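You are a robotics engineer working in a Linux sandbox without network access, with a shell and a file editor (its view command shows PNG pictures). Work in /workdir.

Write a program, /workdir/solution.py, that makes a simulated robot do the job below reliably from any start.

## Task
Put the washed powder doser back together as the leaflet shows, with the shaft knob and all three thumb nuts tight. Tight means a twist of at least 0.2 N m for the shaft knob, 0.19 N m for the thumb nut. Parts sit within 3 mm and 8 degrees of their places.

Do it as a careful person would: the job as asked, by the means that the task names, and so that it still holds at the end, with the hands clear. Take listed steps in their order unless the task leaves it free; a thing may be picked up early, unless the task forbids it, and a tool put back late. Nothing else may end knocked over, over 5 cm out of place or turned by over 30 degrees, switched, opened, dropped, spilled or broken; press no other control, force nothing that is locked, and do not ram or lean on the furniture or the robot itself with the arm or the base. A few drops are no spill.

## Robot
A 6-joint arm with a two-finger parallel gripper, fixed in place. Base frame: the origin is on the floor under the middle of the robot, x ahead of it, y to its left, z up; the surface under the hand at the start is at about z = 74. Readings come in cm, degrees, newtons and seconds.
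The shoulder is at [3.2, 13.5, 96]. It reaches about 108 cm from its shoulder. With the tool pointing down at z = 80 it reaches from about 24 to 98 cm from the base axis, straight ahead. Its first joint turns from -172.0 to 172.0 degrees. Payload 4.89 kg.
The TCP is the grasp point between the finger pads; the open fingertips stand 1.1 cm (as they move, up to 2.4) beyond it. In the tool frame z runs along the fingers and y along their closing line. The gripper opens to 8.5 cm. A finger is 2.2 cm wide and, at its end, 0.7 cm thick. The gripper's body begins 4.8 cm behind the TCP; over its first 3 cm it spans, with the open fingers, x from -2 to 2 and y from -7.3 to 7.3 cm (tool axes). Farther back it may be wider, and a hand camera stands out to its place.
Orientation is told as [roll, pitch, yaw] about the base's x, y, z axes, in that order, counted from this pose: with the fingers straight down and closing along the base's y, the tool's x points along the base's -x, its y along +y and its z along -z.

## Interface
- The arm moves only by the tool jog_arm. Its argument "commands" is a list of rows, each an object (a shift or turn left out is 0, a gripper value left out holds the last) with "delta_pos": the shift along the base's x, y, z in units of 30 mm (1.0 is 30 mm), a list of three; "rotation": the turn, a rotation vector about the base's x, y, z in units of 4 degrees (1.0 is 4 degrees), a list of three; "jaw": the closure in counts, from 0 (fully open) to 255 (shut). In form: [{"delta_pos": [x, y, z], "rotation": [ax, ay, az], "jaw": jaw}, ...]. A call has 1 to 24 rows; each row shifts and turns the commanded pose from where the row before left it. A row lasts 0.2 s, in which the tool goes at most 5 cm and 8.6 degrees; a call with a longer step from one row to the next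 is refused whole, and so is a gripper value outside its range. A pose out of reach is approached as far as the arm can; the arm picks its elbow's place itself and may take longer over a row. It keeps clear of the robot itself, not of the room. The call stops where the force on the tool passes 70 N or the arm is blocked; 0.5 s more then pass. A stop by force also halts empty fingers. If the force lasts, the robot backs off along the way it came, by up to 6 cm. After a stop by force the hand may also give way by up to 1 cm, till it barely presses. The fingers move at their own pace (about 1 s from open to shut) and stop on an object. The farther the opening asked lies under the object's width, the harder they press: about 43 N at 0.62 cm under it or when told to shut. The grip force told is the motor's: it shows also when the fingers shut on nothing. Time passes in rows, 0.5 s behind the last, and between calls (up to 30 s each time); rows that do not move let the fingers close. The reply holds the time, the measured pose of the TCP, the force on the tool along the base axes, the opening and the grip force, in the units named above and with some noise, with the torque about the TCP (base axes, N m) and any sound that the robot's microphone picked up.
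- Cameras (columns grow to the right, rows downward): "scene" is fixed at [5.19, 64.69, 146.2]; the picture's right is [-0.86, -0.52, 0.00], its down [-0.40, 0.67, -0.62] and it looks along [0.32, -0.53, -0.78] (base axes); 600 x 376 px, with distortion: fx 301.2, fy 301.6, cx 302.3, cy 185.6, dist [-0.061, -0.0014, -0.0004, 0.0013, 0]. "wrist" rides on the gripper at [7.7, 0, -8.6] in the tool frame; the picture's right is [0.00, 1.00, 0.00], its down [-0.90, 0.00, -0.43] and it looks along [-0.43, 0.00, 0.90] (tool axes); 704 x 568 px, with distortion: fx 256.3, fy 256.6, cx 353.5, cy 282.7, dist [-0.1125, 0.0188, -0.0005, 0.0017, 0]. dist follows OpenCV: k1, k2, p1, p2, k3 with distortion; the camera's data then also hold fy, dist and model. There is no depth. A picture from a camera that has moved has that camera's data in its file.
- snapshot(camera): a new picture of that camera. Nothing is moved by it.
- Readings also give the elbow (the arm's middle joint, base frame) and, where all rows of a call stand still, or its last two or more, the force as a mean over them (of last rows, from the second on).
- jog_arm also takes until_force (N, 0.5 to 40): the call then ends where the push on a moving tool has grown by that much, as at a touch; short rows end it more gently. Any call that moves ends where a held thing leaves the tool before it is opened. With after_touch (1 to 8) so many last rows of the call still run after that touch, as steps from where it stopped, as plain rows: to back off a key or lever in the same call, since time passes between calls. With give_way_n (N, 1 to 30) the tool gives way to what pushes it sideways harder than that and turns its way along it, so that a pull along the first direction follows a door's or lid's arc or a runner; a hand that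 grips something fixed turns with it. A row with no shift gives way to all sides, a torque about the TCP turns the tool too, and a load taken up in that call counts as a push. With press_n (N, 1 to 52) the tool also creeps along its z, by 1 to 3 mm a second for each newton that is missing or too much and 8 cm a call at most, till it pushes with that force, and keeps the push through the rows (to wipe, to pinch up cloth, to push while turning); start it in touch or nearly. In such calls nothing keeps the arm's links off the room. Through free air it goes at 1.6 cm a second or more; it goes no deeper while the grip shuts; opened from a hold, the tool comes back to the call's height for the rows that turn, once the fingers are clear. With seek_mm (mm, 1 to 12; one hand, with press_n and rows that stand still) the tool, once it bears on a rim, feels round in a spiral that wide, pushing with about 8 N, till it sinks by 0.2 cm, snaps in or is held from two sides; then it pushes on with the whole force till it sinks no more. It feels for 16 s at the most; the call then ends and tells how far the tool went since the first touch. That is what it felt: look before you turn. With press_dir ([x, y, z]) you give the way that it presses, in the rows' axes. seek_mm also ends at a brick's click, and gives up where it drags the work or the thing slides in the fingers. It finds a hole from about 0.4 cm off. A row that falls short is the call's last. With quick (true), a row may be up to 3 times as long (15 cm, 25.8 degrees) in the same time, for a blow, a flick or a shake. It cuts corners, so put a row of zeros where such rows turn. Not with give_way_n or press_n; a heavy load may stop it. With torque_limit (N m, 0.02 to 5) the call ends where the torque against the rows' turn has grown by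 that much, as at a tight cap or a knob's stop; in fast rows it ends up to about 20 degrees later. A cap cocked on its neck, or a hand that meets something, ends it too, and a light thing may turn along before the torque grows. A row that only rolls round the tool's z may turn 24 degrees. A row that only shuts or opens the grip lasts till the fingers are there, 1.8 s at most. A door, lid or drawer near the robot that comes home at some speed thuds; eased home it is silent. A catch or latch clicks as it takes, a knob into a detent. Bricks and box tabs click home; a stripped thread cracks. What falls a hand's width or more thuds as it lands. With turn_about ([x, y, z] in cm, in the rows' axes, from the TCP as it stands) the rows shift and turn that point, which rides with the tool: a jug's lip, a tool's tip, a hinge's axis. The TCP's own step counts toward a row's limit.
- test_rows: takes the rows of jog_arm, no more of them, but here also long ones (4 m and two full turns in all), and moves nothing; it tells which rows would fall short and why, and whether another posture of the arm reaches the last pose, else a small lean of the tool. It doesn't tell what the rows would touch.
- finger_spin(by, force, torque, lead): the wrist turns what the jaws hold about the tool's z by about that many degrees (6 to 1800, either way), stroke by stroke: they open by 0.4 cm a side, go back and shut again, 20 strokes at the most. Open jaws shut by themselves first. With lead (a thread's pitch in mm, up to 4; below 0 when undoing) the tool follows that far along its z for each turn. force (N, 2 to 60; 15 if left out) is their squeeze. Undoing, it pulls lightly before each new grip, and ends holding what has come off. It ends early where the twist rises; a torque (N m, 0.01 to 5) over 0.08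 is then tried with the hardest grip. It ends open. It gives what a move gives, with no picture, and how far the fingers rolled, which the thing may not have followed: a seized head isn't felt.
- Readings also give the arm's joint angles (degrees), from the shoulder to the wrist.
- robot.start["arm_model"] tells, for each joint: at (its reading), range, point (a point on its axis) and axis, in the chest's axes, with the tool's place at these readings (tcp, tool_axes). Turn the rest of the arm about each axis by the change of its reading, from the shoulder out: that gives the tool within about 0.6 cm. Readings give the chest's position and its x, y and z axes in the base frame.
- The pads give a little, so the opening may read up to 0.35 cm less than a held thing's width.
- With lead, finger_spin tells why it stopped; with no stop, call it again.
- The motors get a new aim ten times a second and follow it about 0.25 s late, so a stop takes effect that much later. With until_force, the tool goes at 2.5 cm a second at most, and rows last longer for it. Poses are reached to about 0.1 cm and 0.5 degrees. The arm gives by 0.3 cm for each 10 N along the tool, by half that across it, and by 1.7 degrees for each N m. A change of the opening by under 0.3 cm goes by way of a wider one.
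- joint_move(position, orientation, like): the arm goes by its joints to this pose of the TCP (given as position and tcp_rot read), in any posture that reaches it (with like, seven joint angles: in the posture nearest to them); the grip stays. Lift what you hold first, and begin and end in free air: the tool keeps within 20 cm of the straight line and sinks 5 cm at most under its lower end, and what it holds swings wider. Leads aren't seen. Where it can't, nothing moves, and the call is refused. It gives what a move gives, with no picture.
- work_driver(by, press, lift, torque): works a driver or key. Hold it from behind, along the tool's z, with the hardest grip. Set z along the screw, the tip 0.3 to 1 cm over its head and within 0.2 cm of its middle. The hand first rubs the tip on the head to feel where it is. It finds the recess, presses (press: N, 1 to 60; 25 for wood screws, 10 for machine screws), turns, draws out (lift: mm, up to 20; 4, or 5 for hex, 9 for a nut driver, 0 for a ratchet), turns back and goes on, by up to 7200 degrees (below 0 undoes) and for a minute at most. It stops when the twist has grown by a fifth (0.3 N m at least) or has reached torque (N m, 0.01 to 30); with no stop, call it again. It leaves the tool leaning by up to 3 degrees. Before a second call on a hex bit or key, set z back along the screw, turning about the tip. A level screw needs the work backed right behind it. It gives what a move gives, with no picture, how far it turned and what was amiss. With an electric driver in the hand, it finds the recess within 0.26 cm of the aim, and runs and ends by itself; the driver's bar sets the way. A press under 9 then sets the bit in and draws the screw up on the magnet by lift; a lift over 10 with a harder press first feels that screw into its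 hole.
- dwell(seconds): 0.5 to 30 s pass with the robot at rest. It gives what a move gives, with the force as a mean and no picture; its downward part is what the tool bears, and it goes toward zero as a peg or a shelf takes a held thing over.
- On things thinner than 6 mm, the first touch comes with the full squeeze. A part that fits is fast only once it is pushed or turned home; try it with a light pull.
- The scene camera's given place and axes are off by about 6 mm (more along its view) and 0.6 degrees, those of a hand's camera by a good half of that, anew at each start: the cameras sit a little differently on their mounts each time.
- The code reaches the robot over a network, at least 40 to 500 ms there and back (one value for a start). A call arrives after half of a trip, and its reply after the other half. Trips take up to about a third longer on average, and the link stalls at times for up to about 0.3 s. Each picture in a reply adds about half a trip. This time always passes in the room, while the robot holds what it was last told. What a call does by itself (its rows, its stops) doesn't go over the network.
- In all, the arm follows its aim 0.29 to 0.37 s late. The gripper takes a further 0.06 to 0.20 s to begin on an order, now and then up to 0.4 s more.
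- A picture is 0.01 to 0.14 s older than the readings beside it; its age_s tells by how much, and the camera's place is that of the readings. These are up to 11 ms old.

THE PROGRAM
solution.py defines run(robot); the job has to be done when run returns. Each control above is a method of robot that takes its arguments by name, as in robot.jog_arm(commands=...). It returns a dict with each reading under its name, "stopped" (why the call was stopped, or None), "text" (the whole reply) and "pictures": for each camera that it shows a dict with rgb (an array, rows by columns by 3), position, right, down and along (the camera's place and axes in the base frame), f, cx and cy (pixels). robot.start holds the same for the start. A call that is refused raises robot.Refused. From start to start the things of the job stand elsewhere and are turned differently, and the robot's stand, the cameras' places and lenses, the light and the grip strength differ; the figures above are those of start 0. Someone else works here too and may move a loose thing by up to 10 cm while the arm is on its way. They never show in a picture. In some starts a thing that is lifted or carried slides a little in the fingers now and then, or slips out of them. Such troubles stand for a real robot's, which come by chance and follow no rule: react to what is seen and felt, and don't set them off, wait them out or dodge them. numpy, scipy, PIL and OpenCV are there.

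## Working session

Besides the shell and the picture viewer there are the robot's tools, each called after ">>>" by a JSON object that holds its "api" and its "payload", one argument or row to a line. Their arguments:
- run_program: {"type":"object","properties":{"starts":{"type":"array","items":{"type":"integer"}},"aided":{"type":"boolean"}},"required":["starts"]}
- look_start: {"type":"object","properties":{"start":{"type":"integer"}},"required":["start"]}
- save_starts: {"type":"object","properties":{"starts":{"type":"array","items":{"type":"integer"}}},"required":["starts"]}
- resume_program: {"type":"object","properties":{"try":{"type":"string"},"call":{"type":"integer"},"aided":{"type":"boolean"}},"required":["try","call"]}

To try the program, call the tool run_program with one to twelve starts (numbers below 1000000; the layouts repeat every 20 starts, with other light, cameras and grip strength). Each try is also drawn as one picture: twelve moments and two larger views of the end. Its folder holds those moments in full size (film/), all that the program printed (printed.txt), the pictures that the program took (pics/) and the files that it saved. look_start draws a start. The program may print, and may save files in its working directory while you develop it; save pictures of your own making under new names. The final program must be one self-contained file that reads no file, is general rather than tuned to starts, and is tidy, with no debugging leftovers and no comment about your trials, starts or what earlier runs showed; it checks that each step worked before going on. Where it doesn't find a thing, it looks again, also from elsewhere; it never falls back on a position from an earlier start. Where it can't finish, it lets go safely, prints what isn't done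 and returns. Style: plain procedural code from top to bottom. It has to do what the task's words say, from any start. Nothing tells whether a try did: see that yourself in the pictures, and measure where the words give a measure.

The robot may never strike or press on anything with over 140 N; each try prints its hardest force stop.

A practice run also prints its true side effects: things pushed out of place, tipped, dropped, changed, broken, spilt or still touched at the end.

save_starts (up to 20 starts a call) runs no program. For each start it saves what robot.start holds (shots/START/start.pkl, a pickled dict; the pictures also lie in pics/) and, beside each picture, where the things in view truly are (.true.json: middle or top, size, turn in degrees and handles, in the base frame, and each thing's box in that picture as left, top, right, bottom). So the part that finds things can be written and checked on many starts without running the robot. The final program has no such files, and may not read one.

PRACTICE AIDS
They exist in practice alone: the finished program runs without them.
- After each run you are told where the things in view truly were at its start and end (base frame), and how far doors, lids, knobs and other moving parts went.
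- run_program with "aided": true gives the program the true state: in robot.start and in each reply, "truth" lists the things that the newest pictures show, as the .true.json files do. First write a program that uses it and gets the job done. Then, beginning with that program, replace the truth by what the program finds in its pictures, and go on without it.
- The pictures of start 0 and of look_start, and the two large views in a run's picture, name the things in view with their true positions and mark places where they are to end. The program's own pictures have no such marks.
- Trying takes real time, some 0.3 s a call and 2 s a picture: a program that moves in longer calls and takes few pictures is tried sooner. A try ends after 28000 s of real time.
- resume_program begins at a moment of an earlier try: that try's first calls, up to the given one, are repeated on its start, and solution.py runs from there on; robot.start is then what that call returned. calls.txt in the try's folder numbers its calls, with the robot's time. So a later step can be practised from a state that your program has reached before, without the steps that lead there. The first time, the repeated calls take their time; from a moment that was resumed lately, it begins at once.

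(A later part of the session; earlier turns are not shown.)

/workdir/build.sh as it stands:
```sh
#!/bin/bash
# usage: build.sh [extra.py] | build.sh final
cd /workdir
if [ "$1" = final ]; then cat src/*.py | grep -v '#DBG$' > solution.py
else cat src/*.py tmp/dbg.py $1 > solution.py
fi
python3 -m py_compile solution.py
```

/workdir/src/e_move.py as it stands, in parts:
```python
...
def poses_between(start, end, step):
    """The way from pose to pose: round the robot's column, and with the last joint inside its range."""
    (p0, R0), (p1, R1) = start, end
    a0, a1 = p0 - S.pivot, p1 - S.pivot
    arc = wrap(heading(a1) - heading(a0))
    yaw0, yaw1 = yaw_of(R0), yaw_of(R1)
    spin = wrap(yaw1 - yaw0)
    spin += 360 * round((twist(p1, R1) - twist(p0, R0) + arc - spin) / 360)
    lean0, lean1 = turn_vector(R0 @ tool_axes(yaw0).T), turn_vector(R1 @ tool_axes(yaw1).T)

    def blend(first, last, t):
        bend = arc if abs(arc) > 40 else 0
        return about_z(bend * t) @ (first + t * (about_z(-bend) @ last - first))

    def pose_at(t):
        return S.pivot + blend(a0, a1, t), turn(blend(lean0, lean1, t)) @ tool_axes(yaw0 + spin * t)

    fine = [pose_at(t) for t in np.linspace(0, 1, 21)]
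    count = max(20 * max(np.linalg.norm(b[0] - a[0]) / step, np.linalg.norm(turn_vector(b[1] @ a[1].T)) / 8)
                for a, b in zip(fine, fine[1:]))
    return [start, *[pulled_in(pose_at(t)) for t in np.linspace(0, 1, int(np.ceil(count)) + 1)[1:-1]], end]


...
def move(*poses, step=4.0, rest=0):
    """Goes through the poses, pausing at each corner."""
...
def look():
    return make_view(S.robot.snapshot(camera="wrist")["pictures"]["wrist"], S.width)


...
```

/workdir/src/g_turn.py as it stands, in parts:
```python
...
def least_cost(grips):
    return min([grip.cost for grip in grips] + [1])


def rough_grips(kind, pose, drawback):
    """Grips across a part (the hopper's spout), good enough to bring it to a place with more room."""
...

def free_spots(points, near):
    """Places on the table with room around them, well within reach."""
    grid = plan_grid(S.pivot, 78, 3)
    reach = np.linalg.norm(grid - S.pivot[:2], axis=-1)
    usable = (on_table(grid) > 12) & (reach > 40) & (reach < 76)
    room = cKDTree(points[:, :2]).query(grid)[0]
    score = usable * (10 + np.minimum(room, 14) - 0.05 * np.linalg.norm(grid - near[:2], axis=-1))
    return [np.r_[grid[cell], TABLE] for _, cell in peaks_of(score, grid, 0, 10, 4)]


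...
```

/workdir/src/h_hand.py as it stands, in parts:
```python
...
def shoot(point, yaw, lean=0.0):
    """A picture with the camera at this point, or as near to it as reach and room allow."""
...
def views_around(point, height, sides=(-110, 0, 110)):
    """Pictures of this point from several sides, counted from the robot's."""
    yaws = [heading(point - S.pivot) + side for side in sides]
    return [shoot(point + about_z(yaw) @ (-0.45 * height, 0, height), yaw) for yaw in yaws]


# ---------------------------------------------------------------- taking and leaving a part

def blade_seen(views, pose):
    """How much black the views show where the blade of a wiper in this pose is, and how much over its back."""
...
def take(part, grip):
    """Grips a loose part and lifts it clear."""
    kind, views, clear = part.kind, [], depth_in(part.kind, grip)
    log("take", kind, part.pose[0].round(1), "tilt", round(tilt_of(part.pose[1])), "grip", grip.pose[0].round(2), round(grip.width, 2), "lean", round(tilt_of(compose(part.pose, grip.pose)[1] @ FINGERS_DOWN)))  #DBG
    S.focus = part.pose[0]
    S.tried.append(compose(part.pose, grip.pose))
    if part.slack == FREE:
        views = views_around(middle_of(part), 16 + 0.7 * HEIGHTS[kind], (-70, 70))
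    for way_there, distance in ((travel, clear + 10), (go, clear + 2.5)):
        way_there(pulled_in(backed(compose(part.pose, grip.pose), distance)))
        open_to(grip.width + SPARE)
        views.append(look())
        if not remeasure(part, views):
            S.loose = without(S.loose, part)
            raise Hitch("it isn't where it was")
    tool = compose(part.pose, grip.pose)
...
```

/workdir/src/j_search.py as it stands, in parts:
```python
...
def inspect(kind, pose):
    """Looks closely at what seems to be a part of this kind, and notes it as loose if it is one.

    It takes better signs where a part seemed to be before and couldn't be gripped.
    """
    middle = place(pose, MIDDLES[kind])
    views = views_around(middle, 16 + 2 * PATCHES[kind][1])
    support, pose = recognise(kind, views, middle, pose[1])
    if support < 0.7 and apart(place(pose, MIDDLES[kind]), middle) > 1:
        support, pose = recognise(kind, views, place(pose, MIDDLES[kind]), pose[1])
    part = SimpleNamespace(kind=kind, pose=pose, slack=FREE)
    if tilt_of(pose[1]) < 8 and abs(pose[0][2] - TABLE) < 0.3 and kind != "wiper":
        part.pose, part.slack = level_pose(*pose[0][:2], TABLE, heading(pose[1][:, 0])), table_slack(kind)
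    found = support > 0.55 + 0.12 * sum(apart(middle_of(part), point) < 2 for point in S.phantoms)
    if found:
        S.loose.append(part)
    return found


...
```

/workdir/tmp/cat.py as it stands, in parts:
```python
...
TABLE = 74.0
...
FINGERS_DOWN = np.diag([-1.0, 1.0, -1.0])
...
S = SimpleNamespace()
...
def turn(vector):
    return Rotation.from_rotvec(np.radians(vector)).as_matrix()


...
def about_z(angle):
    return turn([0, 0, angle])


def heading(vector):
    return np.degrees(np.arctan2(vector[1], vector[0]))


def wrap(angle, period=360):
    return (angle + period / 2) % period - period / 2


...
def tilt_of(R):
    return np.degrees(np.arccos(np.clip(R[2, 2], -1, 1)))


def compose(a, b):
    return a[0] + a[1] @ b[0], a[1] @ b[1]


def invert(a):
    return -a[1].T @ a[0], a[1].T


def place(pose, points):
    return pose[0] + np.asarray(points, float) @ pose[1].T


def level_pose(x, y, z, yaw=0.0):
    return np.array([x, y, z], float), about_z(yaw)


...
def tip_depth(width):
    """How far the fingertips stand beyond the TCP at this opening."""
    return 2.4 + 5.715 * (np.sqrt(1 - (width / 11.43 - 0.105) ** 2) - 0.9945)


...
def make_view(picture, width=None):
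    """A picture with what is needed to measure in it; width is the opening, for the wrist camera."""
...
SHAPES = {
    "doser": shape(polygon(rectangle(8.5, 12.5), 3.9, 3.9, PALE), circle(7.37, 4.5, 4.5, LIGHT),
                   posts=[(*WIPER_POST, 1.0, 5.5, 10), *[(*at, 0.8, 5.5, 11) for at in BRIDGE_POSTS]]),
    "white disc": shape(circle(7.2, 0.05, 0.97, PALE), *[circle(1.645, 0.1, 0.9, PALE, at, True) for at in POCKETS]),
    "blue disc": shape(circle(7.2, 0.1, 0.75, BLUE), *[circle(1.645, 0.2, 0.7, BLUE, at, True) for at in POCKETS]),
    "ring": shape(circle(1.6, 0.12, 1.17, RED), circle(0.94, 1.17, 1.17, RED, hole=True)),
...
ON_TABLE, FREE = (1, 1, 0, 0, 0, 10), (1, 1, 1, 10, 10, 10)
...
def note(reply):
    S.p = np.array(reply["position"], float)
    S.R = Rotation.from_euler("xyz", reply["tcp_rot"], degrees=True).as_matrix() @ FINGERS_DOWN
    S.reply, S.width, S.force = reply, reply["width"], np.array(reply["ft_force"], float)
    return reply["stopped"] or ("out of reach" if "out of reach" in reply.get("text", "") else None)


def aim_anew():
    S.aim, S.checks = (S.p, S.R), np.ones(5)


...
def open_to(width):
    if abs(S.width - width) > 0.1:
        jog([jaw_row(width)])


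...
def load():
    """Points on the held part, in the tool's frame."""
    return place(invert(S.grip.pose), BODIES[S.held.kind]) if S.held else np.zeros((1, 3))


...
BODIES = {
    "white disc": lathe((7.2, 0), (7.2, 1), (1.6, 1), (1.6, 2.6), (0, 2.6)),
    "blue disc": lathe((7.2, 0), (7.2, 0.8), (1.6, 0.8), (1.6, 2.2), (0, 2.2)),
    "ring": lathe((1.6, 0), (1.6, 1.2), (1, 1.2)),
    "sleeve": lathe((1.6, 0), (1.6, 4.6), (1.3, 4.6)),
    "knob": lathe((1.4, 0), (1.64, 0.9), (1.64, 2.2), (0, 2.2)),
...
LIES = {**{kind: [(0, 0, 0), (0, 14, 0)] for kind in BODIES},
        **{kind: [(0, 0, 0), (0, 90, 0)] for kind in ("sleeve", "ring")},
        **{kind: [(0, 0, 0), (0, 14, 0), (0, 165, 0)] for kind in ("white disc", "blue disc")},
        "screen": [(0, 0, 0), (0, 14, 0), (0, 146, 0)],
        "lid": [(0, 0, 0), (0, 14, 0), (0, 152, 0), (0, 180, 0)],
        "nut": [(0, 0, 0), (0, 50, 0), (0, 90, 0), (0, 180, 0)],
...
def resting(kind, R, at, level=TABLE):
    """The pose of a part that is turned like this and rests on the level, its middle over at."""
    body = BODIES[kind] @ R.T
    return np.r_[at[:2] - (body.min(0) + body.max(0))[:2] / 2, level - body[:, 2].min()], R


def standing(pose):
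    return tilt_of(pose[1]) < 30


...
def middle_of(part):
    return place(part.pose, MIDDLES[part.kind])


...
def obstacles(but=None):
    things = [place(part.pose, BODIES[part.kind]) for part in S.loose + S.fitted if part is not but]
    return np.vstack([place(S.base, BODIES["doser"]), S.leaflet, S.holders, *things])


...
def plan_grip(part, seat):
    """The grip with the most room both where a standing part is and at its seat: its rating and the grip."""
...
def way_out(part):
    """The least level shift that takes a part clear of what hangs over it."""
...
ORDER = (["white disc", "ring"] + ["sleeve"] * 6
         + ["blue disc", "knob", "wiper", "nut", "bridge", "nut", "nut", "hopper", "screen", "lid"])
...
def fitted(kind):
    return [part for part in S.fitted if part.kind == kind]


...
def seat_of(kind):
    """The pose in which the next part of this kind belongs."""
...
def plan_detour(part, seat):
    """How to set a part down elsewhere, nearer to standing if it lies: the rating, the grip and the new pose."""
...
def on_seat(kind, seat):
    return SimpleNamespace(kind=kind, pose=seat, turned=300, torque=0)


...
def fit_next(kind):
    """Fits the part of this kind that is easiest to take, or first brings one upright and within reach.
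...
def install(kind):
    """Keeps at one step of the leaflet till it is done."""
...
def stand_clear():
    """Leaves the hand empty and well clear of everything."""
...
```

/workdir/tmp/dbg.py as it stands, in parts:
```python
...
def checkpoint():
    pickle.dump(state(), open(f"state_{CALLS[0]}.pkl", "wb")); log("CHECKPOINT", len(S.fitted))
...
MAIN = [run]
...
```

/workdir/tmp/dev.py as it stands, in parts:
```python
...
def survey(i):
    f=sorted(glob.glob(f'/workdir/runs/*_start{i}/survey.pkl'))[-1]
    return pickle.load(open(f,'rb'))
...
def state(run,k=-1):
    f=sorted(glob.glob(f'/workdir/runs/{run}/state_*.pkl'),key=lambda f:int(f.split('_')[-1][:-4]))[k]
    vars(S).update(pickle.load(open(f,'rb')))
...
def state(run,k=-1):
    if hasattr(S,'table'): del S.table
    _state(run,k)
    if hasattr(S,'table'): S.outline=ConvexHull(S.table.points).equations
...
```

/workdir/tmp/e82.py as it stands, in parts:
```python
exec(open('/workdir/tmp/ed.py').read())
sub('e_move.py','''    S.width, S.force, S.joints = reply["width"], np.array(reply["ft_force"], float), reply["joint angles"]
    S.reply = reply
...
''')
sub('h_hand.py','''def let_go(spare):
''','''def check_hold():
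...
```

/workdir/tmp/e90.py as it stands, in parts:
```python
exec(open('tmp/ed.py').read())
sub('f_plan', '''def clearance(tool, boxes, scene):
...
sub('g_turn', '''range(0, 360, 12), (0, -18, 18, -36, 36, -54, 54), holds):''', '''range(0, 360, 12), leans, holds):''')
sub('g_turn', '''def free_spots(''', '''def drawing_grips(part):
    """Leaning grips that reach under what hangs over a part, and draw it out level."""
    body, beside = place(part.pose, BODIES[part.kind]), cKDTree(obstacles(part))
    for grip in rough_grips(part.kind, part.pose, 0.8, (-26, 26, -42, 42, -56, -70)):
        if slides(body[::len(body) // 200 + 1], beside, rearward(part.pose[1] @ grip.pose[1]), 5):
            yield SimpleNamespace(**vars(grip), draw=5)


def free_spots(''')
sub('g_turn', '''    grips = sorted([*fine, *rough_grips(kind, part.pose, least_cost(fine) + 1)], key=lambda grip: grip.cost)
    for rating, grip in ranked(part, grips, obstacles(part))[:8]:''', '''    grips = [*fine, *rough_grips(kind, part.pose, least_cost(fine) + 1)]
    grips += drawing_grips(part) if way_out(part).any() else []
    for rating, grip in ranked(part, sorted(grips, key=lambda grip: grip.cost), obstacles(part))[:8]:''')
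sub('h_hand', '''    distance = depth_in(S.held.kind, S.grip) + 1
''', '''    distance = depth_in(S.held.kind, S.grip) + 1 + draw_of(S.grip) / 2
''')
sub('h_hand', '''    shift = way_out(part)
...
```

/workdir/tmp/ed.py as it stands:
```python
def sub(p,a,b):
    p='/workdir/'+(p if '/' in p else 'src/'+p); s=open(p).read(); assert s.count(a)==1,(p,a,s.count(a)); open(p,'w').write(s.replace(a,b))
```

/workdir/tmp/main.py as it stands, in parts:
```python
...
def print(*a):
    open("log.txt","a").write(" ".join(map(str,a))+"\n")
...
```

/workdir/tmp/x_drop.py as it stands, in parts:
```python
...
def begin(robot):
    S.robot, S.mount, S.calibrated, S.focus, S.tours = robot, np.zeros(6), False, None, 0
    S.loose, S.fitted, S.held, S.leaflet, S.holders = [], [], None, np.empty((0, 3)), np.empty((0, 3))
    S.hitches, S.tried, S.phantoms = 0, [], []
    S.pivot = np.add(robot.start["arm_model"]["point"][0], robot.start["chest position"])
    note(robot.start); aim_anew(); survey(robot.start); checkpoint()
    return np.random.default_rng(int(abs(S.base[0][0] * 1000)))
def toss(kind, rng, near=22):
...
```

```bash
cd /workdir && rm tmp/x_res.py && sed -i -E "s/sub\('([a-z]_[a-z]+)',/sub('\1.py',/" tmp/e90.py && python3 tmp/e90.py 2>&1 | tail -3 | cut -c1-300; python3 tmp/t_under.py 2>&1 | tail -14 | cut -c1-200 | sed -n '2,3p;12,14p'
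```

```text
[-5.649 12.655  0.   ]
-inf -1.1040293933884655 16.270161628723145
[2.25 0.   0.  ]
-1.1040293933884655 1.2769318238833822 5 56 81 [ 74.99 -15.    74.  ] [ 2.28   1.657 11.165]
[ 5.436  0.    10.151]
```

```bash
cd /workdir && cat > tmp/t_cov.py <<'E'
exec(open('tmp/dev.py').read())
rng=np.random.default_rng(int(sys.argv[1]))
for n in range(int(sys.argv[2])):
    kind,k,lie=[('nut',14,0),('nut',13,2),('sleeve',6,1),('knob',9,0),('nut',11,3),('sleeve',7,1)][n%6]
    run=['029_start1214','036_start3002','036_start3004','036_start3009','033_start2018'][n%5]
    state(run,k); S.tried=[]; S.held=None; S.phantoms=[]
    S.loose=[p for p in S.loose if p.kind!=kind]
    known=cKDTree(obstacles())
    while True:
        u,v=rng.uniform(-11.5,11.5),rng.uniform(-15.5,15.5); d=max(abs(u)-8.5,abs(v)-12.5)
        pose=resting(kind,about_z(rng.uniform(0,360))@turn(LIES[kind][lie]),place(S.base,(u,v,0)))
        if d>-2 and known.query(place(pose,BODIES[kind]))[0].min()>.3: break
    part=SimpleNamespace(kind=kind,pose=pose,slack=FREE); S.loose.append(part); seat=seat_of(kind); t=time.time()
    r0=plan_grip(part,seat)[0] if standing(pose) else -np.inf
    r,g,p=plan_detour(part,seat) if r0<.2 else (0,None,None)
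    print(run[-4:],kind,lie,'u%.1f v%.1f d%.1f'%(u,v,d),'r %.2f %.2f'%(r0,r),g and ('c%.2f'%g.cost,draw_of(g),round(tilt_of(compose(pose,g.pose)[1]@FINGERS_DOWN))),'%.0fs'%(time.time()-t),flush=True)
E
(OMP_NUM_THREADS=1 python3 tmp/t_cov.py 1 48 > tmp/cov1.txt 2>&1 &)
cat > tmp/x_r14.py <<'E'
def begin(robot, done):
    global find_parts
    S.robot, S.mount, S.calibrated, S.focus, S.tours = robot, np.zeros(6), False, None, 0
    S.loose, S.fitted, S.phantoms, S.walls, S.held = [], [], [], [], None
    S.leaflet, S.holders = np.empty((0, 3)), np.empty((0, 3))
    S.pivot = np.array([6.01, -0.02, 96]) if done else np.add(robot.start["arm_model"]["point"][0], robot.start["chest position"])
    note(robot.start); aim_anew()
    orig = find_parts
    def hook(*a):
        for kind in ORDER[:done]:
            S.fitted.append(on_seat(kind, seat_of(kind))); S.fitted[-1].torque = 1
        orig(*a)
    find_parts = hook
    open_to(8.5)
    survey({"pictures": {c: robot.snapshot(camera=c)["pictures"][c] for c in ("scene", "wrist")}})
    checkpoint()
def resumed(robot):
    begin(robot, 14)
    for kind in ORDER[14:15]:
        checkpoint(); install(kind)
    stand_clear()
MAIN[0] = resumed
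E
./build.sh tmp/x_r14.py; sed -n 506,512p runs/037_start3014/calls.txt | tr '\n' ';'
```

```text
506 1010.3 s jog_arm;507 1012.7 s jog_arm;508 1014.3 s jog_arm;509 1015.6 s jog_arm;510 1017.4 s jog_arm;511 1017.6 s snapshot;512 1021.7 s jog_arm;
```

>>> {"api": "resume_program", "payload": {
  "try": "037_start3014",
  "call": 510
}}

```text
start 3014: the program ran to its end; ended at 1049 s after 16 calls; force stops 0; side effects: none; picture: runs/038_start3014/film.png
truly, at the start (base frame, cm): white dosing disc middle [51.4, -24.7, 75.3], turned -42.0 degrees; blue dosing disc middle [34.7, -35.5, 75.1], turned -166.0 degrees; dosing sleeve middle [67.4, -18.7, 76.3], turned -159.0 degrees; dosing sleeve middle [72.7, -8.8, 76.3], turned 122.0 degrees; dosing sleeve middle [59.2, -11.5, 76.3], turned -19.0 degrees; dosing sleeve middle [85.0, 3.6, 76.3], turned -108.0 degrees; dosing sleeve middle [73.0, -29.0, 76.3], turned -41.0 degrees; dosing sleeve middle [54.7, -6.2, 76.3], turned -76.0 degrees; spacer ring middle [75.6, 11.2, 74.6], turned -70.0 degrees; powder wiper middle [25.3, -73.2, 75.1], turned 130.0 degrees; hopper bridge middle [61.6, -59.6, 74.5], turned 167.0 degrees; steel hopper middle [36.9, -63.7, 80.2], turned -126.0 degrees; lump screen middle [14.3, -61.7, 75.5], turned 153.0 degrees; hopper lid middle [23.0, -50.1, 75.5], turned -25.0 degrees; shaft knob middle [66.5, -4.2, 75.1], turned -44.0 degrees; thumb nut middle [78.9, -4.4, 74.8], turned -31.0 degrees
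truly, at the end (base frame, cm): white dosing disc middle [59.4, -38.2, 79.9], turned -74.0 degrees; blue dosing disc middle [59.4, -38.2, 83.5], turned -135.0 degrees; dosing sleeve middle [62.8, -41.5, 80.9], turned -175.0 degrees; dosing sleeve middle [56.0, -34.9, 80.9], turned 107.0 degrees; dosing sleeve middle [64.0, -36.9, 80.9], turned -108.0 degrees; dosing sleeve middle [58.3, -42.8, 80.9], turned 103.0 degrees; dosing sleeve middle [60.6, -33.5, 80.9], turned -73.0 degrees; dosing sleeve middle [54.8, -39.5, 80.9], turned -165.0 degrees; powder wiper middle [61.4, -30.4, 84.5], turned -137.0 degrees; hopper bridge middle [62.8, -41.6, 85.7], turned 45.0 degrees; steel hopper middle [36.9, -63.7, 80.2], turned -126.0 degrees; lump screen middle [14.3, -61.7, 75.5], turned 153.0 degrees; hopper lid middle [23.0, -50.1, 75.5], turned -25.0 degrees; shaft knob middle [59.4, -38.2, 85.7], turned 56.0 degrees; thumb nut middle [63.6, -28.3, 86.5], turned 41.0 degrees; thumb nut middle [64.3, -25.3, 74.8], turned 20.0 degrees
~~~~~~^^^^^^^^^^^^^^^^^^^^^^^^^^^^^^^^^^^^^^^^^^^^
  File "solution.py", line 2206, in call
    reply = getattr(self.r, name)(**kw); CALLS[0] += 1
           ~~~~~~~~~~~~^^
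Refused: row 10 steps farther than a row can; nothing moved
```

```bash
cd /workdir && grep -v steady runs/038_start3014/log.txt | sed 's/[~^]\{3,\}//g; s/  */ /g' | cut -c1-700; cut -c1-150 runs/038_start3014/trace.txt | grep jog | tail -3; cat tmp/cov1.txt
```

```text
[6 t1027 p3] doser 0.34
[8 t1030 p4] doser 0.09
[10 t1034 p5] doser 0.37
[12 t1040 p6] doser 0.04
[15 t1048 p7] doser 0.22
[15 t1048 p7] EXC Traceback (most recent call last): | File "solution.py", line 2219, in run | try: MAIN[0](Spy(robot)) | | File "solution.py", line 2239, in resumed | begin(robot, 14) | | File "solution.py", line 2236, in begin | survey({"pictures": {c: robot.snapshot(camera=c)["pictures"][c] for c in ("scene", "wrist")}}) | | File "solution.py", line 2027, in survey | views = [find_doser(start)] + tour() | | File "solution.py", line 2015, in find_doser | go(pulled_in(camera_at(np.r_[middle[:2], TABLE] + about_z(bearing) @ (-12, 0, 47), bearing))) | | File "solution.py", line 1416, in go | move(*poses, step=min(step, 2.5) if S.held else step, rest=2) | | File "solution.py", line 866, in mov
11 jog_arm 22 {} time_s: 1039.5 | position: [41.6, 35.65, 112.14] | tcp_rot: [0.0, 0.0, 45.1] | ft_force: [0.4, 0.8, 0.5] | mean force: [-0.33, 0.75, 
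13 jog_arm 24 {} time_s: 1045.8 | position: [28.82, -45.38, 112.47] | tcp_rot: [0.2, -0.1, -63.3] | ft_force: [-0.4, -0.2, -1.0] | wrist_torque: [0.0,
14 jog_arm 8 {} time_s: 1048.2 | position: [6.01, -50.62, 112.44] | tcp_rot: [0.1, 0.3, -90.1] | ft_force: [-0.5, 0.5, -0.3] | mean force: [-0.91, 0.0
1214 nut 0 u0.3 v14.0 d1.5 r -inf 0.35 ('c0.86', 5, 26) 15s
3002 nut 2 u10.3 v-5.8 d1.8 r -inf -0.57 ('c1.42', 0, 18) 9s
3004 sleeve 1 u7.5 v-2.8 d-1.0 r -inf -inf None 21s
3009 knob 0 u-1.1 v-11.3 d-1.2 r -inf -inf None 22s
2018 nut 3 u-6.8 v-7.4 d-1.7 r -inf -inf None 12s
1214 sleeve 1 u0.4 v-11.9 d-0.6 r -inf -0.09 ('c0.52', 0, 35) 17s
3002 nut 0 u-10.6 v0.9 d2.1 r 0.33 0.00 None 0s
3004 nut 2 u-10.1 v4.4 d1.6 r -inf 0.39 ('c0.72', 5, 26) 10s
3009 sleeve 1 u9.1 v-2.4 d0.6 r -inf 0.01 ('c1.22', 5, 42) 21s
2018 knob 0 u-7.7 v-3.9 d-0.8 r -inf -inf None 15s
1214 nut 3 u-11.4 v-7.4 d2.9 r -inf 0.16 ('c1.02', 0, 42) 1s
3002 sleeve 1 u-9.1 v4.1 d0.6 r -inf 0.86 ('c0.34', 0, 35) 2s
3004 nut 0 u8.4 v4.1 d-0.1 r -inf -inf None 28s
3009 nut 2 u11.4 v-8.0 d2.9 r -inf -0.33 ('c1.39', 0, 18) 7s
2018 sleeve 1 u-9.8 v-7.5 d1.3 r -inf 0.14 ('c0.52', 0, 42) 7s
1214 knob 0 u2.0 v10.5 d-2.0 r -inf -inf None 18s
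3002 nut 3 u-9.0 v-9.2 d0.5 r -inf -0.74 ('c1.22', 5, 56) 10s
3004 sleeve 1 u10.8 v8.5 d2.3 r -inf -0.22 ('c1.20', 0, 18) 12s
3009 nut 0 u10.7 v-3.0 d2.2 r -inf 0.86 ('c0.26', 0, 32) 6s
2018 nut 2 u-7.2 v-3.3 d-1.3 r -inf -inf None 19s
1214 sleeve 1 u7.8 v-3.4 d-0.7 r -inf -inf None 18s
3002 knob 0 u-6.9 v15.1 d2.6 r 0.92 0.00 None 0s
3004 nut 3 u-0.1 v14.6 d2.1 r -inf 0.21 ('c0.76', 0, 56) 1s
3009 sleeve 1 u9.3 v-15.0 d2.5 r -inf -0.68 ('c1.17', 5, 42) 8s
2018 nut 0 u11.5 v-7.4 d3.0 r -inf -inf None 4s
1214 nut 2 u-8.6 v-8.6 d0.1 r -inf -0.38 ('c1.01', 5, 26) 14s
3002 sleeve 1 u8.3 v7.2 d-0.2 r -inf -inf None 12s
3004 knob 0 u-9.8 v14.3 d1.8 r 1.21 0.00 None 0s
3009 nut 3 u-10.7 v-9.7 d2.2 r -inf -0.57 ('c0.77', 0, 56) 3s
2018 sleeve 1 u1.6 v-10.6 d-1.9 r -inf -inf None 7s
1214 nut 0 u-7.9 v0.3 d-0.6 r -inf -inf None 28s
3002 nut 2 u-10.4 v-10.1 d1.9 r -inf -0.21 ('c1.39', 0, 18) 5s
3004 sleeve 1 u10.4 v9.2 d1.9 r -inf -0.84 ('c1.44', 0, 18) 12s
3009 knob 0 u-8.8 v-4.3 d0.3 r -inf -0.13 ('c0.95', 5, 26) 18s
2018 nut 3 u-4.9 v-12.5 d-0.0 r -inf -inf None 8s
1214 sleeve 1 u-6.5 v-2.6 d-2.0 r -inf -inf None 23s
3002 nut 0 u8.8 v-5.7 d0.3 r -inf -inf None 23s
3004 nut 2 u10.7 v7.9 d2.2 r -inf -0.42 ('c1.38', 0, 18) 8s
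3009 sleeve 1 u-8.5 v-3.5 d-0.0 r -inf -0.25 ('c0.92', 5, 26) 13s
2018 knob 0 u8.6 v-2.5 d0.1 r -inf -inf None 13s
1214 nut 3 u9.8 v3.8 d1.3 r -inf -inf None 14s
3002 sleeve 1 u-8.9 v-1.1 d0.4 r -inf -0.35 ('c1.06', 5, 26) 20s
3004 nut 0 u-11.0 v-13.5 d2.5 r 1.18 0.00 None 0s
3009 nut 2 u3.4 v13.9 d1.4 r -inf 0.37 ('c0.66', 5, 26) 7s
2018 sleeve 1 u10.7 v-1.3 d2.2 r -inf -0.69 ('c1.32', 0, 18) 9s
1214 knob 0 u-10.2 v-3.5 d1.7 r 0.15 0.51 ('c0.73', 5, 26) 13s
3002 nut 3 u10.3 v4.6 d1.8 r -inf -1.07 ('c1.74', 0, 0) 6s
3004 sleeve 1 u-8.3 v15.0 d2.5 r -inf 0.38 ('c0.52', 0, 42) 1s
```

```bash
cd /workdir && cat > tmp/e91.py <<'E'
exec(open('tmp/ed.py').read())
sub('e_move.py','arc = wrap(heading(a1) - heading(a0))','arc = heading(a1) - heading(a0)')
sub('e_move.py','''pose to pose: round the robot's column,''','''pose to pose: round the front of the robot's column,''')
s=open('src/g_turn.py').read(); a=s.index('def drawing_grips'); b=s.index('def free_spots')
s=s[:a]+'''def drawing_grips(part):
    """Leaning grips that reach under what hangs over a part, as far as its widest place, and draw it out level."""
    body, beside, out = place(part.pose, BODIES[part.kind]), cKDTree(obstacles(part)), way_out(part)
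    for grip in rough_grips(part.kind, part.pose, 0.8, (-26, 26, -40, 40, -52, -68)) if out.any() else ():
        p, R = compose(part.pose, grip.pose)
        if rearward(R) @ out > 0 and slides(body[::len(body) // 200 + 1], beside, rearward(R), 5):
            for short in (0, 0.4, 0.9, 1.4):
                tool = p + short * rearward(R), R
                local = place(invert(tool), body)
                pinched = local[(np.abs(local[:, 0]) < 0.95) & (local[:, 2] < tip_depth(grip.width) - 0.3), 1]
                if not short or len(pinched) and np.ptp(pinched) > grip.width - 0.03:
                    yield SimpleNamespace(pose=compose(invert(part.pose), tool), width=grip.width, lie=grip.lie,
                                          cost=grip.cost + 0.4 * short, draw=5)


'''+s[b:]
open('src/g_turn.py','w').write(s)
sub('g_turn.py','''    grips = [*fine, *rough_grips(kind, part.pose, least_cost(fine) + 1)]
    grips += drawing_grips(part) if way_out(part).any() else []
''','''    grips = [*fine, *rough_grips(kind, part.pose, least_cost(fine) + 1), *drawing_grips(part)]
''')
sub('tmp/x_r14.py','''    open_to(8.5)
''','''    open_to(8.5)
    if done:
        global find_doser
        def find_doser(start):
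            S.base = level_pose(59.4, -38.2, TABLE, -45)
            move((np.r_[S.p[:2], TABLE + 39], S.R), rest=2)
            return look()
''')
E
python3 tmp/e91.py 2>&1 | tail -1 | cut -c1-300; (OMP_NUM_THREADS=1 python3 tmp/t_cov.py 1 48 > tmp/cov2.txt 2>&1 &) ; ./build.sh tmp/x_r14.py
```

```text
(no output)
```

>>> {"api": "resume_program", "payload": {
  "try": "037_start3014",
  "call": 510
}}

```text
start 3014: the program ran to its end; ended at 1066 s after 31 calls; force stops 0; side effects: none; picture: runs/039_start3014/film.png
truly, at the start (base frame, cm): white dosing disc middle [51.4, -24.7, 75.3], turned -42.0 degrees; blue dosing disc middle [34.7, -35.5, 75.1], turned -166.0 degrees; dosing sleeve middle [67.4, -18.7, 76.3], turned -159.0 degrees; dosing sleeve middle [72.7, -8.8, 76.3], turned 122.0 degrees; dosing sleeve middle [59.2, -11.5, 76.3], turned -19.0 degrees; dosing sleeve middle [85.0, 3.6, 76.3], turned -108.0 degrees; dosing sleeve middle [73.0, -29.0, 76.3], turned -41.0 degrees; dosing sleeve middle [54.7, -6.2, 76.3], turned -76.0 degrees; spacer ring middle [75.6, 11.2, 74.6], turned -70.0 degrees; powder wiper middle [25.3, -73.2, 75.1], turned 130.0 degrees; hopper bridge middle [61.6, -59.6, 74.5], turned 167.0 degrees; steel hopper middle [36.9, -63.7, 80.2], turned -126.0 degrees; lump screen middle [14.3, -61.7, 75.5], turned 153.0 degrees; hopper lid middle [23.0, -50.1, 75.5], turned -25.0 degrees; shaft knob middle [66.5, -4.2, 75.1], turned -44.0 degrees; thumb nut middle [78.9, -4.4, 74.8], turned -31.0 degrees
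truly, at the end (base frame, cm): white dosing disc middle [59.4, -38.2, 79.9], turned -74.0 degrees; blue dosing disc middle [59.4, -38.2, 83.5], turned -135.0 degrees; dosing sleeve middle [62.8, -41.5, 80.9], turned -175.0 degrees; dosing sleeve middle [56.0, -34.9, 80.9], turned 107.0 degrees; dosing sleeve middle [64.0, -36.9, 80.9], turned -108.0 degrees; dosing sleeve middle [58.3, -42.8, 80.9], turned 103.0 degrees; dosing sleeve middle [60.6, -33.5, 80.9], turned -73.0 degrees; dosing sleeve middle [54.8, -39.5, 80.9], turned -165.0 degrees; powder wiper middle [61.4, -30.4, 84.5], turned -137.0 degrees; hopper bridge middle [62.8, -41.6, 85.7], turned 45.0 degrees; steel hopper middle [36.9, -63.7, 80.2], turned -126.0 degrees; lump screen middle [14.3, -61.7, 75.5], turned 153.0 degrees; hopper lid middle [23.0, -50.1, 75.5], turned -25.0 degrees; shaft knob middle [59.4, -38.2, 85.7], turned 56.0 degrees; thumb nut middle [63.6, -28.3, 86.5], turned 41.0 degrees; thumb nut middle [64.3, -25.3, 74.8], turned 20.0 degrees
 ~~~~~^^^^^^^^^^^
  File "solution.py", line 2248, in begin
    survey({"pictures": {c: robot.snapshot(camera=c)["pictures"][c] for c in ("scene", "wrist")}})
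    ~~~~~~^^^^^^^^^^^^^^^^^^^^^^^^^^^^^^^^^^^^^^^^^^^^^^^^^^^^^^^^^^^^^^^^^^^^^^^^^^^^^^^^^^^^^^^^
  File "solution.py", line 2040, in survey
    raise Hitch("the doser couldn't be measured")
<run_path>.Hitch: the doser couldn't be measured
```

```bash
cd /workdir && cat > tmp/t_cal.py <<'E'
exec(open('tmp/dev.py').read())
fs=sorted(glob.glob('runs/037_start3014/pics/*wrist.json'),key=lambda f:int(f.split('/')[-1].split('_')[0]))[1:15]
views=[make_view({**json.load(open(f)),'rgb':cv2.imread(f[:-4]+'png')[:,:,::-1].copy()},8.52) for f in fs]
base,mount,support,_=fit(views,SHAPES['doser'],level_pose(59.4,-38.2,TABLE,-45),(1,1,0,0,0,3),(16,12,8,5,3,2,1.5),(0.5,)*6)
print(base[0],heading(base[1][:,0]),mount,support)
exec(open('tmp/ed.py').read())
sub('tmp/x_r14.py','''            return look()
''',f'''            return look()
        global fit
        fit0 = fit
        def fit(views, form, *a):
            if form is SHAPES["doser"]: return level_pose(*{base[0].tolist()}, {float(heading(base[1][:,0]))}), np.array({mount.tolist()}), 1, 1
            return fit0(views, form, *a)
''')
E
python3 tmp/t_cal.py 2>&1 | tail -3 | cut -c1-200; ./build.sh tmp/x_r14.py; paste -d'|' <(cut -d' ' -f1-9 tmp/cov1.txt) <(cut -d' ' -f9- tmp/cov2.txt) | grep -e "-inf|"
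```

```text
[ 59.387 -38.214  74.   ] -44.96703159230503 [-0.022  0.143  0.168  0.124 -0.186  0.363] 0.7632127404212952
3004 sleeve 1 u7.5 v-2.8 d-1.0 r -inf -inf|-inf None 13s
3009 knob 0 u-1.1 v-11.3 d-1.2 r -inf -inf|-inf None 16s
2018 nut 3 u-6.8 v-7.4 d-1.7 r -inf -inf|-inf None 11s
2018 knob 0 u-7.7 v-3.9 d-0.8 r -inf -inf|-inf None 11s
3004 nut 0 u8.4 v4.1 d-0.1 r -inf -inf|-inf None 24s
1214 knob 0 u2.0 v10.5 d-2.0 r -inf -inf|-inf None 12s
2018 nut 2 u-7.2 v-3.3 d-1.3 r -inf -inf|-inf None 13s
1214 sleeve 1 u7.8 v-3.4 d-0.7 r -inf -inf|-inf None 10s
2018 nut 0 u11.5 v-7.4 d3.0 r -inf -inf|-inf None 4s
3002 sleeve 1 u8.3 v7.2 d-0.2 r -inf -inf|-inf None 8s
2018 sleeve 1 u1.6 v-10.6 d-1.9 r -inf -inf|-inf None 5s
1214 nut 0 u-7.9 v0.3 d-0.6 r -inf -inf|-1.30 ('c1.22', 5, 26) 22s
2018 nut 3 u-4.9 v-12.5 d-0.0 r -inf -inf|-inf None 5s
1214 sleeve 1 u-6.5 v-2.6 d-2.0 r -inf -inf|-inf None 14s
3002 nut 0 u8.8 v-5.7 d0.3 r -inf -inf|-inf None 15s
2018 knob 0 u8.6 v-2.5 d0.1 r -inf -inf|-inf None 6s
1214 nut 3 u9.8 v3.8 d1.3 r -inf -inf|-inf None 8s
```

>>> {"api": "resume_program", "payload": {
  "try": "037_start3014",
  "call": 510
}}

```text
start 3014: the program ran to its end; ended at 2648 s after 547 calls; force stops 0; side effects: none; picture: runs/040_start3014/film.png
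truly, at the start (base frame, cm): white dosing disc middle [51.4, -24.7, 75.3], turned -42.0 degrees; blue dosing disc middle [34.7, -35.5, 75.1], turned -166.0 degrees; dosing sleeve middle [67.4, -18.7, 76.3], turned -159.0 degrees; dosing sleeve middle [72.7, -8.8, 76.3], turned 122.0 degrees; dosing sleeve middle [59.2, -11.5, 76.3], turned -19.0 degrees; dosing sleeve middle [85.0, 3.6, 76.3], turned -108.0 degrees; dosing sleeve middle [73.0, -29.0, 76.3], turned -41.0 degrees; dosing sleeve middle [54.7, -6.2, 76.3], turned -76.0 degrees; spacer ring middle [75.6, 11.2, 74.6], turned -70.0 degrees; powder wiper middle [25.3, -73.2, 75.1], turned 130.0 degrees; hopper bridge middle [61.6, -59.6, 74.5], turned 167.0 degrees; steel hopper middle [36.9, -63.7, 80.2], turned -126.0 degrees; lump screen middle [14.3, -61.7, 75.5], turned 153.0 degrees; hopper lid middle [23.0, -50.1, 75.5], turned -25.0 degrees; shaft knob middle [66.5, -4.2, 75.1], turned -44.0 degrees; thumb nut middle [78.9, -4.4, 74.8], turned -31.0 degrees
truly, at the end (base frame, cm): white dosing disc middle [59.4, -38.2, 79.9], turned -74.0 degrees; blue dosing disc middle [59.4, -38.2, 83.5], turned -135.0 degrees; dosing sleeve middle [62.8, -41.5, 80.9], turned -175.0 degrees; dosing sleeve middle [56.0, -34.9, 80.9], turned 107.0 degrees; dosing sleeve middle [64.0, -36.9, 80.9], turned -108.0 degrees; dosing sleeve middle [58.3, -42.8, 80.9], turned 103.0 degrees; dosing sleeve middle [60.6, -33.5, 80.9], turned -73.0 degrees; dosing sleeve middle [54.8, -39.5, 80.9], turned -165.0 degrees; powder wiper middle [61.4, -30.4, 84.5], turned -137.0 degrees; hopper bridge middle [62.8, -41.6, 85.7], turned 45.0 degrees; steel hopper middle [36.9, -63.7, 80.2], turned -126.0 degrees; lump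 screen middle [14.3, -61.7, 75.5], turned 153.0 degrees; hopper lid middle [23.0, -50.1, 75.5], turned -25.0 degrees; shaft knob middle [59.4, -38.2, 85.7], turned 56.0 degrees; thumb nut middle [63.6, -28.3, 86.5], turned 41.0 degrees; thumb nut middle [64.3, -25.7, 74.8], turned 18.0 degrees
nut: the fingers didn't close on it
nut: it wasn't found
nut: it wasn't found
nut: it wasn't found
nut: the fingers met something on their way down
nut: it wasn't found
nut: it wasn't found
nut: it wasn't found
nut: it wasn't found
Traceback (most recent call last):
  File "solution.py", line 2225, in run
    try: MAIN[0](Spy(robot))
         ~~~~~~~^^^^^^^^^^^^
  File "solution.py", line 2258, in resumed
    checkpoint(); install(kind)
                  ~~~~~~~^^^^^^
  File "solution.py", line 2161, in install
    raise Hitch(f"the {kind} couldn't be fitted")
<run_path>.Hitch: the nut couldn't be fitted
```

```bash
cd /workdir; grep -v "steady" runs/040_start3014/log.txt | awk '!/recognise/ || $NF>0.5' | cut -c1-140 | sed 's/  */ /g' | head -64
```

```text
[31 t1066 p16] base [ 59.39 -38.21 74. ] -44.97 [-0.022 0.143 0.168 0.124 -0.186 0.363] 1
[31 t1066 p16] missed {'nut': 1}
[49 t1098 p25] recognise nut [ 64.6 -25. 74.8] -> [ 64.3 -25.4 74.7] tilt 5 0.83
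[55 t1112 p28] recognise nut [ 64.3 -25.4 74.7] -> [ 64.3 -25.4 74.8] tilt 6 0.56
[55 t1112 p28] missed {}
[55 t1112 p28] CHECKPOINT 14
[55 t1112 p28] CHECKPOINT 14
[55 t1112 p28] plan nut -inf
[55 t1112 p28] detour -0.52
[55 t1112 p28] take nut [ 64.4 -25.4 74. ] tilt 0 grip [1.71 0.47 2.89] 2.38 lean 26
[59 t1138 p29] remeasure nut [0.23 0.25 0. ] [0. 0. 0.] 0.92
[61 t1140 p30] remeasure nut [0.02 0.03 0. ] [0. 0. 0.] 0.51
[63 t1144 p30] down [-0.09 0.01 -0. ] [ 0.3 -0.6 -0.2]
[65 t1146 p30] shut 0.01 23.0 [0.12 0.09 0.52] [ 2.5 3.1 10.3]
[67 t1151 p30] HITCH nut the fingers didn't close on it [ 67.6 -22.8 83.5] 3.28
[81 t1182 p36] missed {'nut': 1}
[103 t1225 p47] missed {'nut': 1}
[110 t1244 p50] comb nut 0.33 [ 57.7 -44.1 87.3] 144
[117 t1290 p53] comb nut 0.36 [ 64. -36.8 87.1] 29
[117 t1290 p53] HITCH nut it wasn't found [ 64.2 -28.3 93.4] 3.28
[132 t1351 p59] recognise nut [ 64.4 -25.7 75. ] -> [ 64.4 -25.5 75.3] tilt 110 0.53
[132 t1351 p59] missed {'nut': 1}
[151 t1385 p68] recognise nut [ 64.6 -25.5 74.8] -> [ 64.4 -25.8 74.9] tilt 174 0.7
[157 t1400 p71] recognise nut [ 64.6 -25.4 74.8] -> [ 64.4 -25.8 74.8] tilt 175 0.7
[164 t1419 p74] missed {'nut': 1}
[171 t1437 p77] comb nut 0.35 [ 65. -36. 86.6] 26
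[178 t1483 p80] comb nut 0.43 [ 64. -36.6 87.2] 55
[185 t1528 p83] comb nut 0.32 [ 78.6 -38.9 79.3] 46
[185 t1528 p83] HITCH nut it wasn't found [ 63.9 -37. 96.6] 3.28
[200 t1568 p89] missed {'nut': 1}
[216 t1595 p97] recognise nut [ 64.6 -25.4 74.8] -> [ 64.4 -25.7 74.9] tilt 176 0.78
[222 t1610 p100] recognise nut [ 64.4 -25.7 74.9] -> [ 64.4 -25.7 74.7] tilt 8 0.51
[222 t1610 p100] missed {'nut': 1}
[229 t1629 p103] comb nut 0.44 [ 64.8 -35.9 86.5] 128
[236 t1676 p106] comb nut 0.28 [ 57.7 -44.1 87.4] 148
[243 t1694 p109] comb nut 0.42 [ 63.9 -36.5 87.1] 60
[250 t1740 p112] comb nut 0.36 [ 78.7 -38.9 79.2] 36
[250 t1740 p112] HITCH nut it wasn't found [ 63.8 -37. 96.7] 3.28
[265 t1779 p118] missed {'nut': 1}
[283 t1810 p127] recognise nut [ 64.6 -25.5 74.8] -> [ 64.3 -25.7 74.5] tilt 6 0.8
[289 t1826 p130] recognise nut [ 64.3 -25.7 74.5] -> [ 64.4 -25.7 74.8] tilt 6 0.52
[289 t1826 p130] recognise nut [ 64.6 -25.4 74.8] -> [ 64.3 -25.7 74.6] tilt 6 0.76
[296 t1846 p133] recognise nut [ 64.3 -25.7 74.6] -> [ 64.4 -25.7 74.7] tilt 8 0.53
[303 t1867 p136] recognise nut [ 65.1 -24.3 78. ] -> [ 64.5 -25.5 75.2] tilt 82 0.53
[303 t1867 p136] recognise nut [ 64.5 -25.5 75.2] -> [ 64.3 -25.7 75.2] tilt 157 0.64
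[303 t1867 p136] missed {}
[303 t1867 p136] plan nut -inf
[303 t1867 p136] detour -1.51
[303 t1867 p136] take nut [ 64.3 -25.4 75.9] tilt 157 grip [-0.59 1.37 -0.51] 2.65 lean 68
[311 t1905 p139] remeasure nut [-0.1 -0.27 -0.46] [14.2 -3.6 1.2] 0.59
[313 t1907 p140] remeasure nut [ 0.23 -0.06 0.17] [ 6.5 4.7 -0.8] 0.71
[315 t1911 p140] down [1.24 0.5 0.63] [-0.2 -0.4 0.1]
[317 t1914 p140] HITCH nut the fingers met something on their way down [ 70.6 -23.6 80.8] 4.33
[332 t1951 p146] recognise nut [ 64.7 -25.3 76.1] -> [ 64.3 -25.6 74.8] tilt 7 0.54
[332 t1951 p146] missed {'nut': 1}
[354 t1996 p157] missed {'nut': 1}
[361 t2015 p160] comb nut 0.39 [ 54.8 -34.4 86.8] 120
[368 t2061 p163] comb nut 0.38 [ 63.9 -36.5 86.7] 128
[368 t2061 p163] HITCH nut it wasn't found [ 63.9 -28.4 93.2] 4.33
[383 t2127 p169] recognise nut [ 64.6 -25.4 76. ] -> [ 64.4 -25.7 74.9] tilt 6 0.52
[383 t2127 p169] missed {'nut': 1}
[402 t2161 p178] recognise nut [ 64.6 -25.5 74.8] -> [ 64.3 -25.8 74.8] tilt 170 0.65
[402 t2161 p178] recognise nut [ 64.6 -25.4 74.8] -> [ 64.3 -25.8 74.8] tilt 171 0.66
[415 t2196 p184] missed {'nut': 1}
```

```bash
cd /workdir; grep -E "^(314|315) " runs/040_start3014/trace.txt | sed 's/chest[^|]*|//g' | cut -c1-620; cat tmp/zoom.py | head -12 | cut -c1-200; python3 tmp/zoom.py 040_start3014 64.3 -25.3 74.8 4 26 27 28 29 30 139 2>&1 | tail -2 | cut -c1-200
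```

```text
314 jog_arm 4 {} time_s: 1909.1 | position: [68.0, -24.76, 77.2] | tcp_rot: [34.9, 55.4, 54.7] | ft_force: [0.6, 0.1, 0.1] | mean force: [-0.13, -0.38, 0.13] | wrist_torque: [0.01, -0.01, -0.04] | width: 3.49 | finger_force: 0.1 | joint angles: [-22.3, 73.8, 0.0, 32.5, 49.6, 121.9, -40.7] | elbow: [44.04, -15.03, 107.92] | joints allow a turn about the tool's z of: [210.0, -130.0] |  chest axes: [[1.0, 0.0, 0.0], [0.0, 1.0, 0.0], [0.0, 0.0, 1.0]]
315 jog_arm 5 {'until_force': 6} time_s: 1910.7 | position: [67.18, -25.09, 76.72] | tcp_rot: [34.8, 55.4, 54.7] | ft_force: [-0.2, -0.4, 0.1] | wrist_torque: [0.01, 0.03, -0.03] | width: 3.49 | finger_force: 0.0 | joint angles: [-22.7, 72.5, 0.0, 36.0, 51.9, 122.3, -40.9] | elbow: [43.53, -14.97, 108.85] | joints allow a turn about the tool's z of: [210.0, -130.0] |   stopped in row 5: the force on the tool changed by as much as was asked; the commanded pose now lies on the row's line, as far along as the tool got
exec(open('/workdir/tmp/dev.py').read())
# zoom.py run x y z half k...
run=sys.argv[1]; P=np.array(list(map(float,sys.argv[2:5]))); h=int(sys.argv[5]); ims=[]
for k in sys.argv[6:]:
    if '_' in k: run=k; continue
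    v=shot(run,int(k)); im=np.ascontiguousarray(draw(v,[]))
    c=project(v,P[None])[0].astype(int)
    im=cv2.copyMakeBorder(im,h,h,h,h,0)[c[1]:c[1]+2*h,c[0]:c[0]+2*h]
    im=cv2.resize(im,(400,400),interpolation=cv2.INTER_CUBIC)
    cv2.putText(im,k,(5,20),0,.7,(255,0,255),2); ims.append(im)
sheet(ims,min(len(ims),4))
```

```bash
cd /workdir && python3 tmp/zoom.py 040_start3014 64.3 -25.4 74.8 60 26 27 28 29 30 139 140 && python3 -c "
import cv2; im=cv2.imread('tmp/v.png'); cv2.imwrite('tmp/v.png',cv2.resize(im,None,fx=.75,fy=.75,interpolation=cv2.INTER_AREA))"
```

```text
(no output)
```

View /workdir/tmp/v.png

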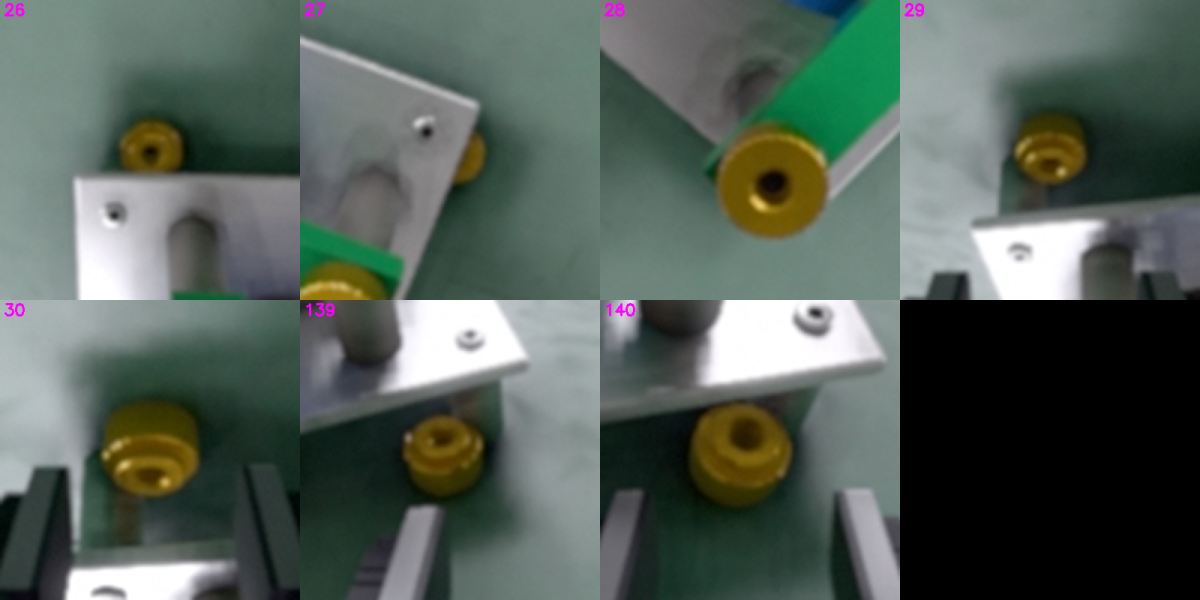

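```bash
cd /workdir && cat > tmp/e92.py <<'E'
exec(open('tmp/ed.py').read())
s=open('src/g_turn.py').read(); a=s.index('def drawing_grips'); b=s.index('def free_spots')
s=s[:a]+'''def drawing_grips(part):
    """Leaning grips that reach under what hangs over a part, and draw it out level."""
    body, beside, out = place(part.pose, BODIES[part.kind]), cKDTree(obstacles(part)), way_out(part)
    for grip in rough_grips(part.kind, part.pose, 0.8, (-26, 26, -40, 40, -52, 52, -66)) if out.any() else ():
        way = rearward(part.pose[1] @ grip.pose[1])
        if way @ out > 0 and slides(body[::len(body) // 200 + 1], beside, way, 5):
            yield SimpleNamespace(**vars(grip), draw=5)


'''+s[b:]
open('src/g_turn.py','w').write(s)
sub('h_hand.py','''

# ---------------------------------------------------------------- taking and leaving a part''','''

def open_views(point, height, sides=(-110, 0, 110)):
    """Pictures around a point; where the doser hides one on the table from a side, the next open side stands in."""
    if point[2] > TABLE + 3:
        return views_around(point, height, sides)
    parts = [place(part.pose, BODIES[part.kind]) for part in S.fitted]
    doser, stations = cKDTree(np.vstack([place(S.base, BODIES["doser"]), *parts])), []
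    for side in sides:
        yaws = [heading(point - S.pivot) + side + off for off in sorted(range(-180, 180, 15), key=abs)]
        options = [(point + height * about_z(yaw) @ slant, yaw)
                   for yaw, slant in product(yaws, ((-0.45, 0, 1), (-0.9, 0, 0.9)))]
        free = [(at, yaw) for at, yaw in options if doser.query(np.linspace(point, at, 40)[3:])[0].min() > 1
                and all(abs(wrap(yaw - taken)) > 28 for _, taken in stations)]
        stations.append((free or options)[0])
    return [shoot(*station) for station in stations]


# ---------------------------------------------------------------- taking and leaving a part''')
sub('h_hand.py','views = views_around(middle_of(part), 16','views = open_views(middle_of(part), 16')
sub('j_search.py','views = views_around(middle, 16 + 2','views = open_views(middle, 16 + 2')
sub('tmp/x_r14.py','''    for kind in ORDER[14:15]:
        checkpoint(); install(kind)
    stand_clear()''','''    S.hitches, S.tried, S.phantoms = 0, [], []
    global put
    def put(seat): raise Exception("ready to put")
    for _ in range(5): fit_next("nut")''')
E
python3 tmp/e92.py 2>&1 | tail -1 | cut -c1-300; pkill -f t_cov.py; ./build.sh tmp/x_r14.py
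```

```text
(no output)
```

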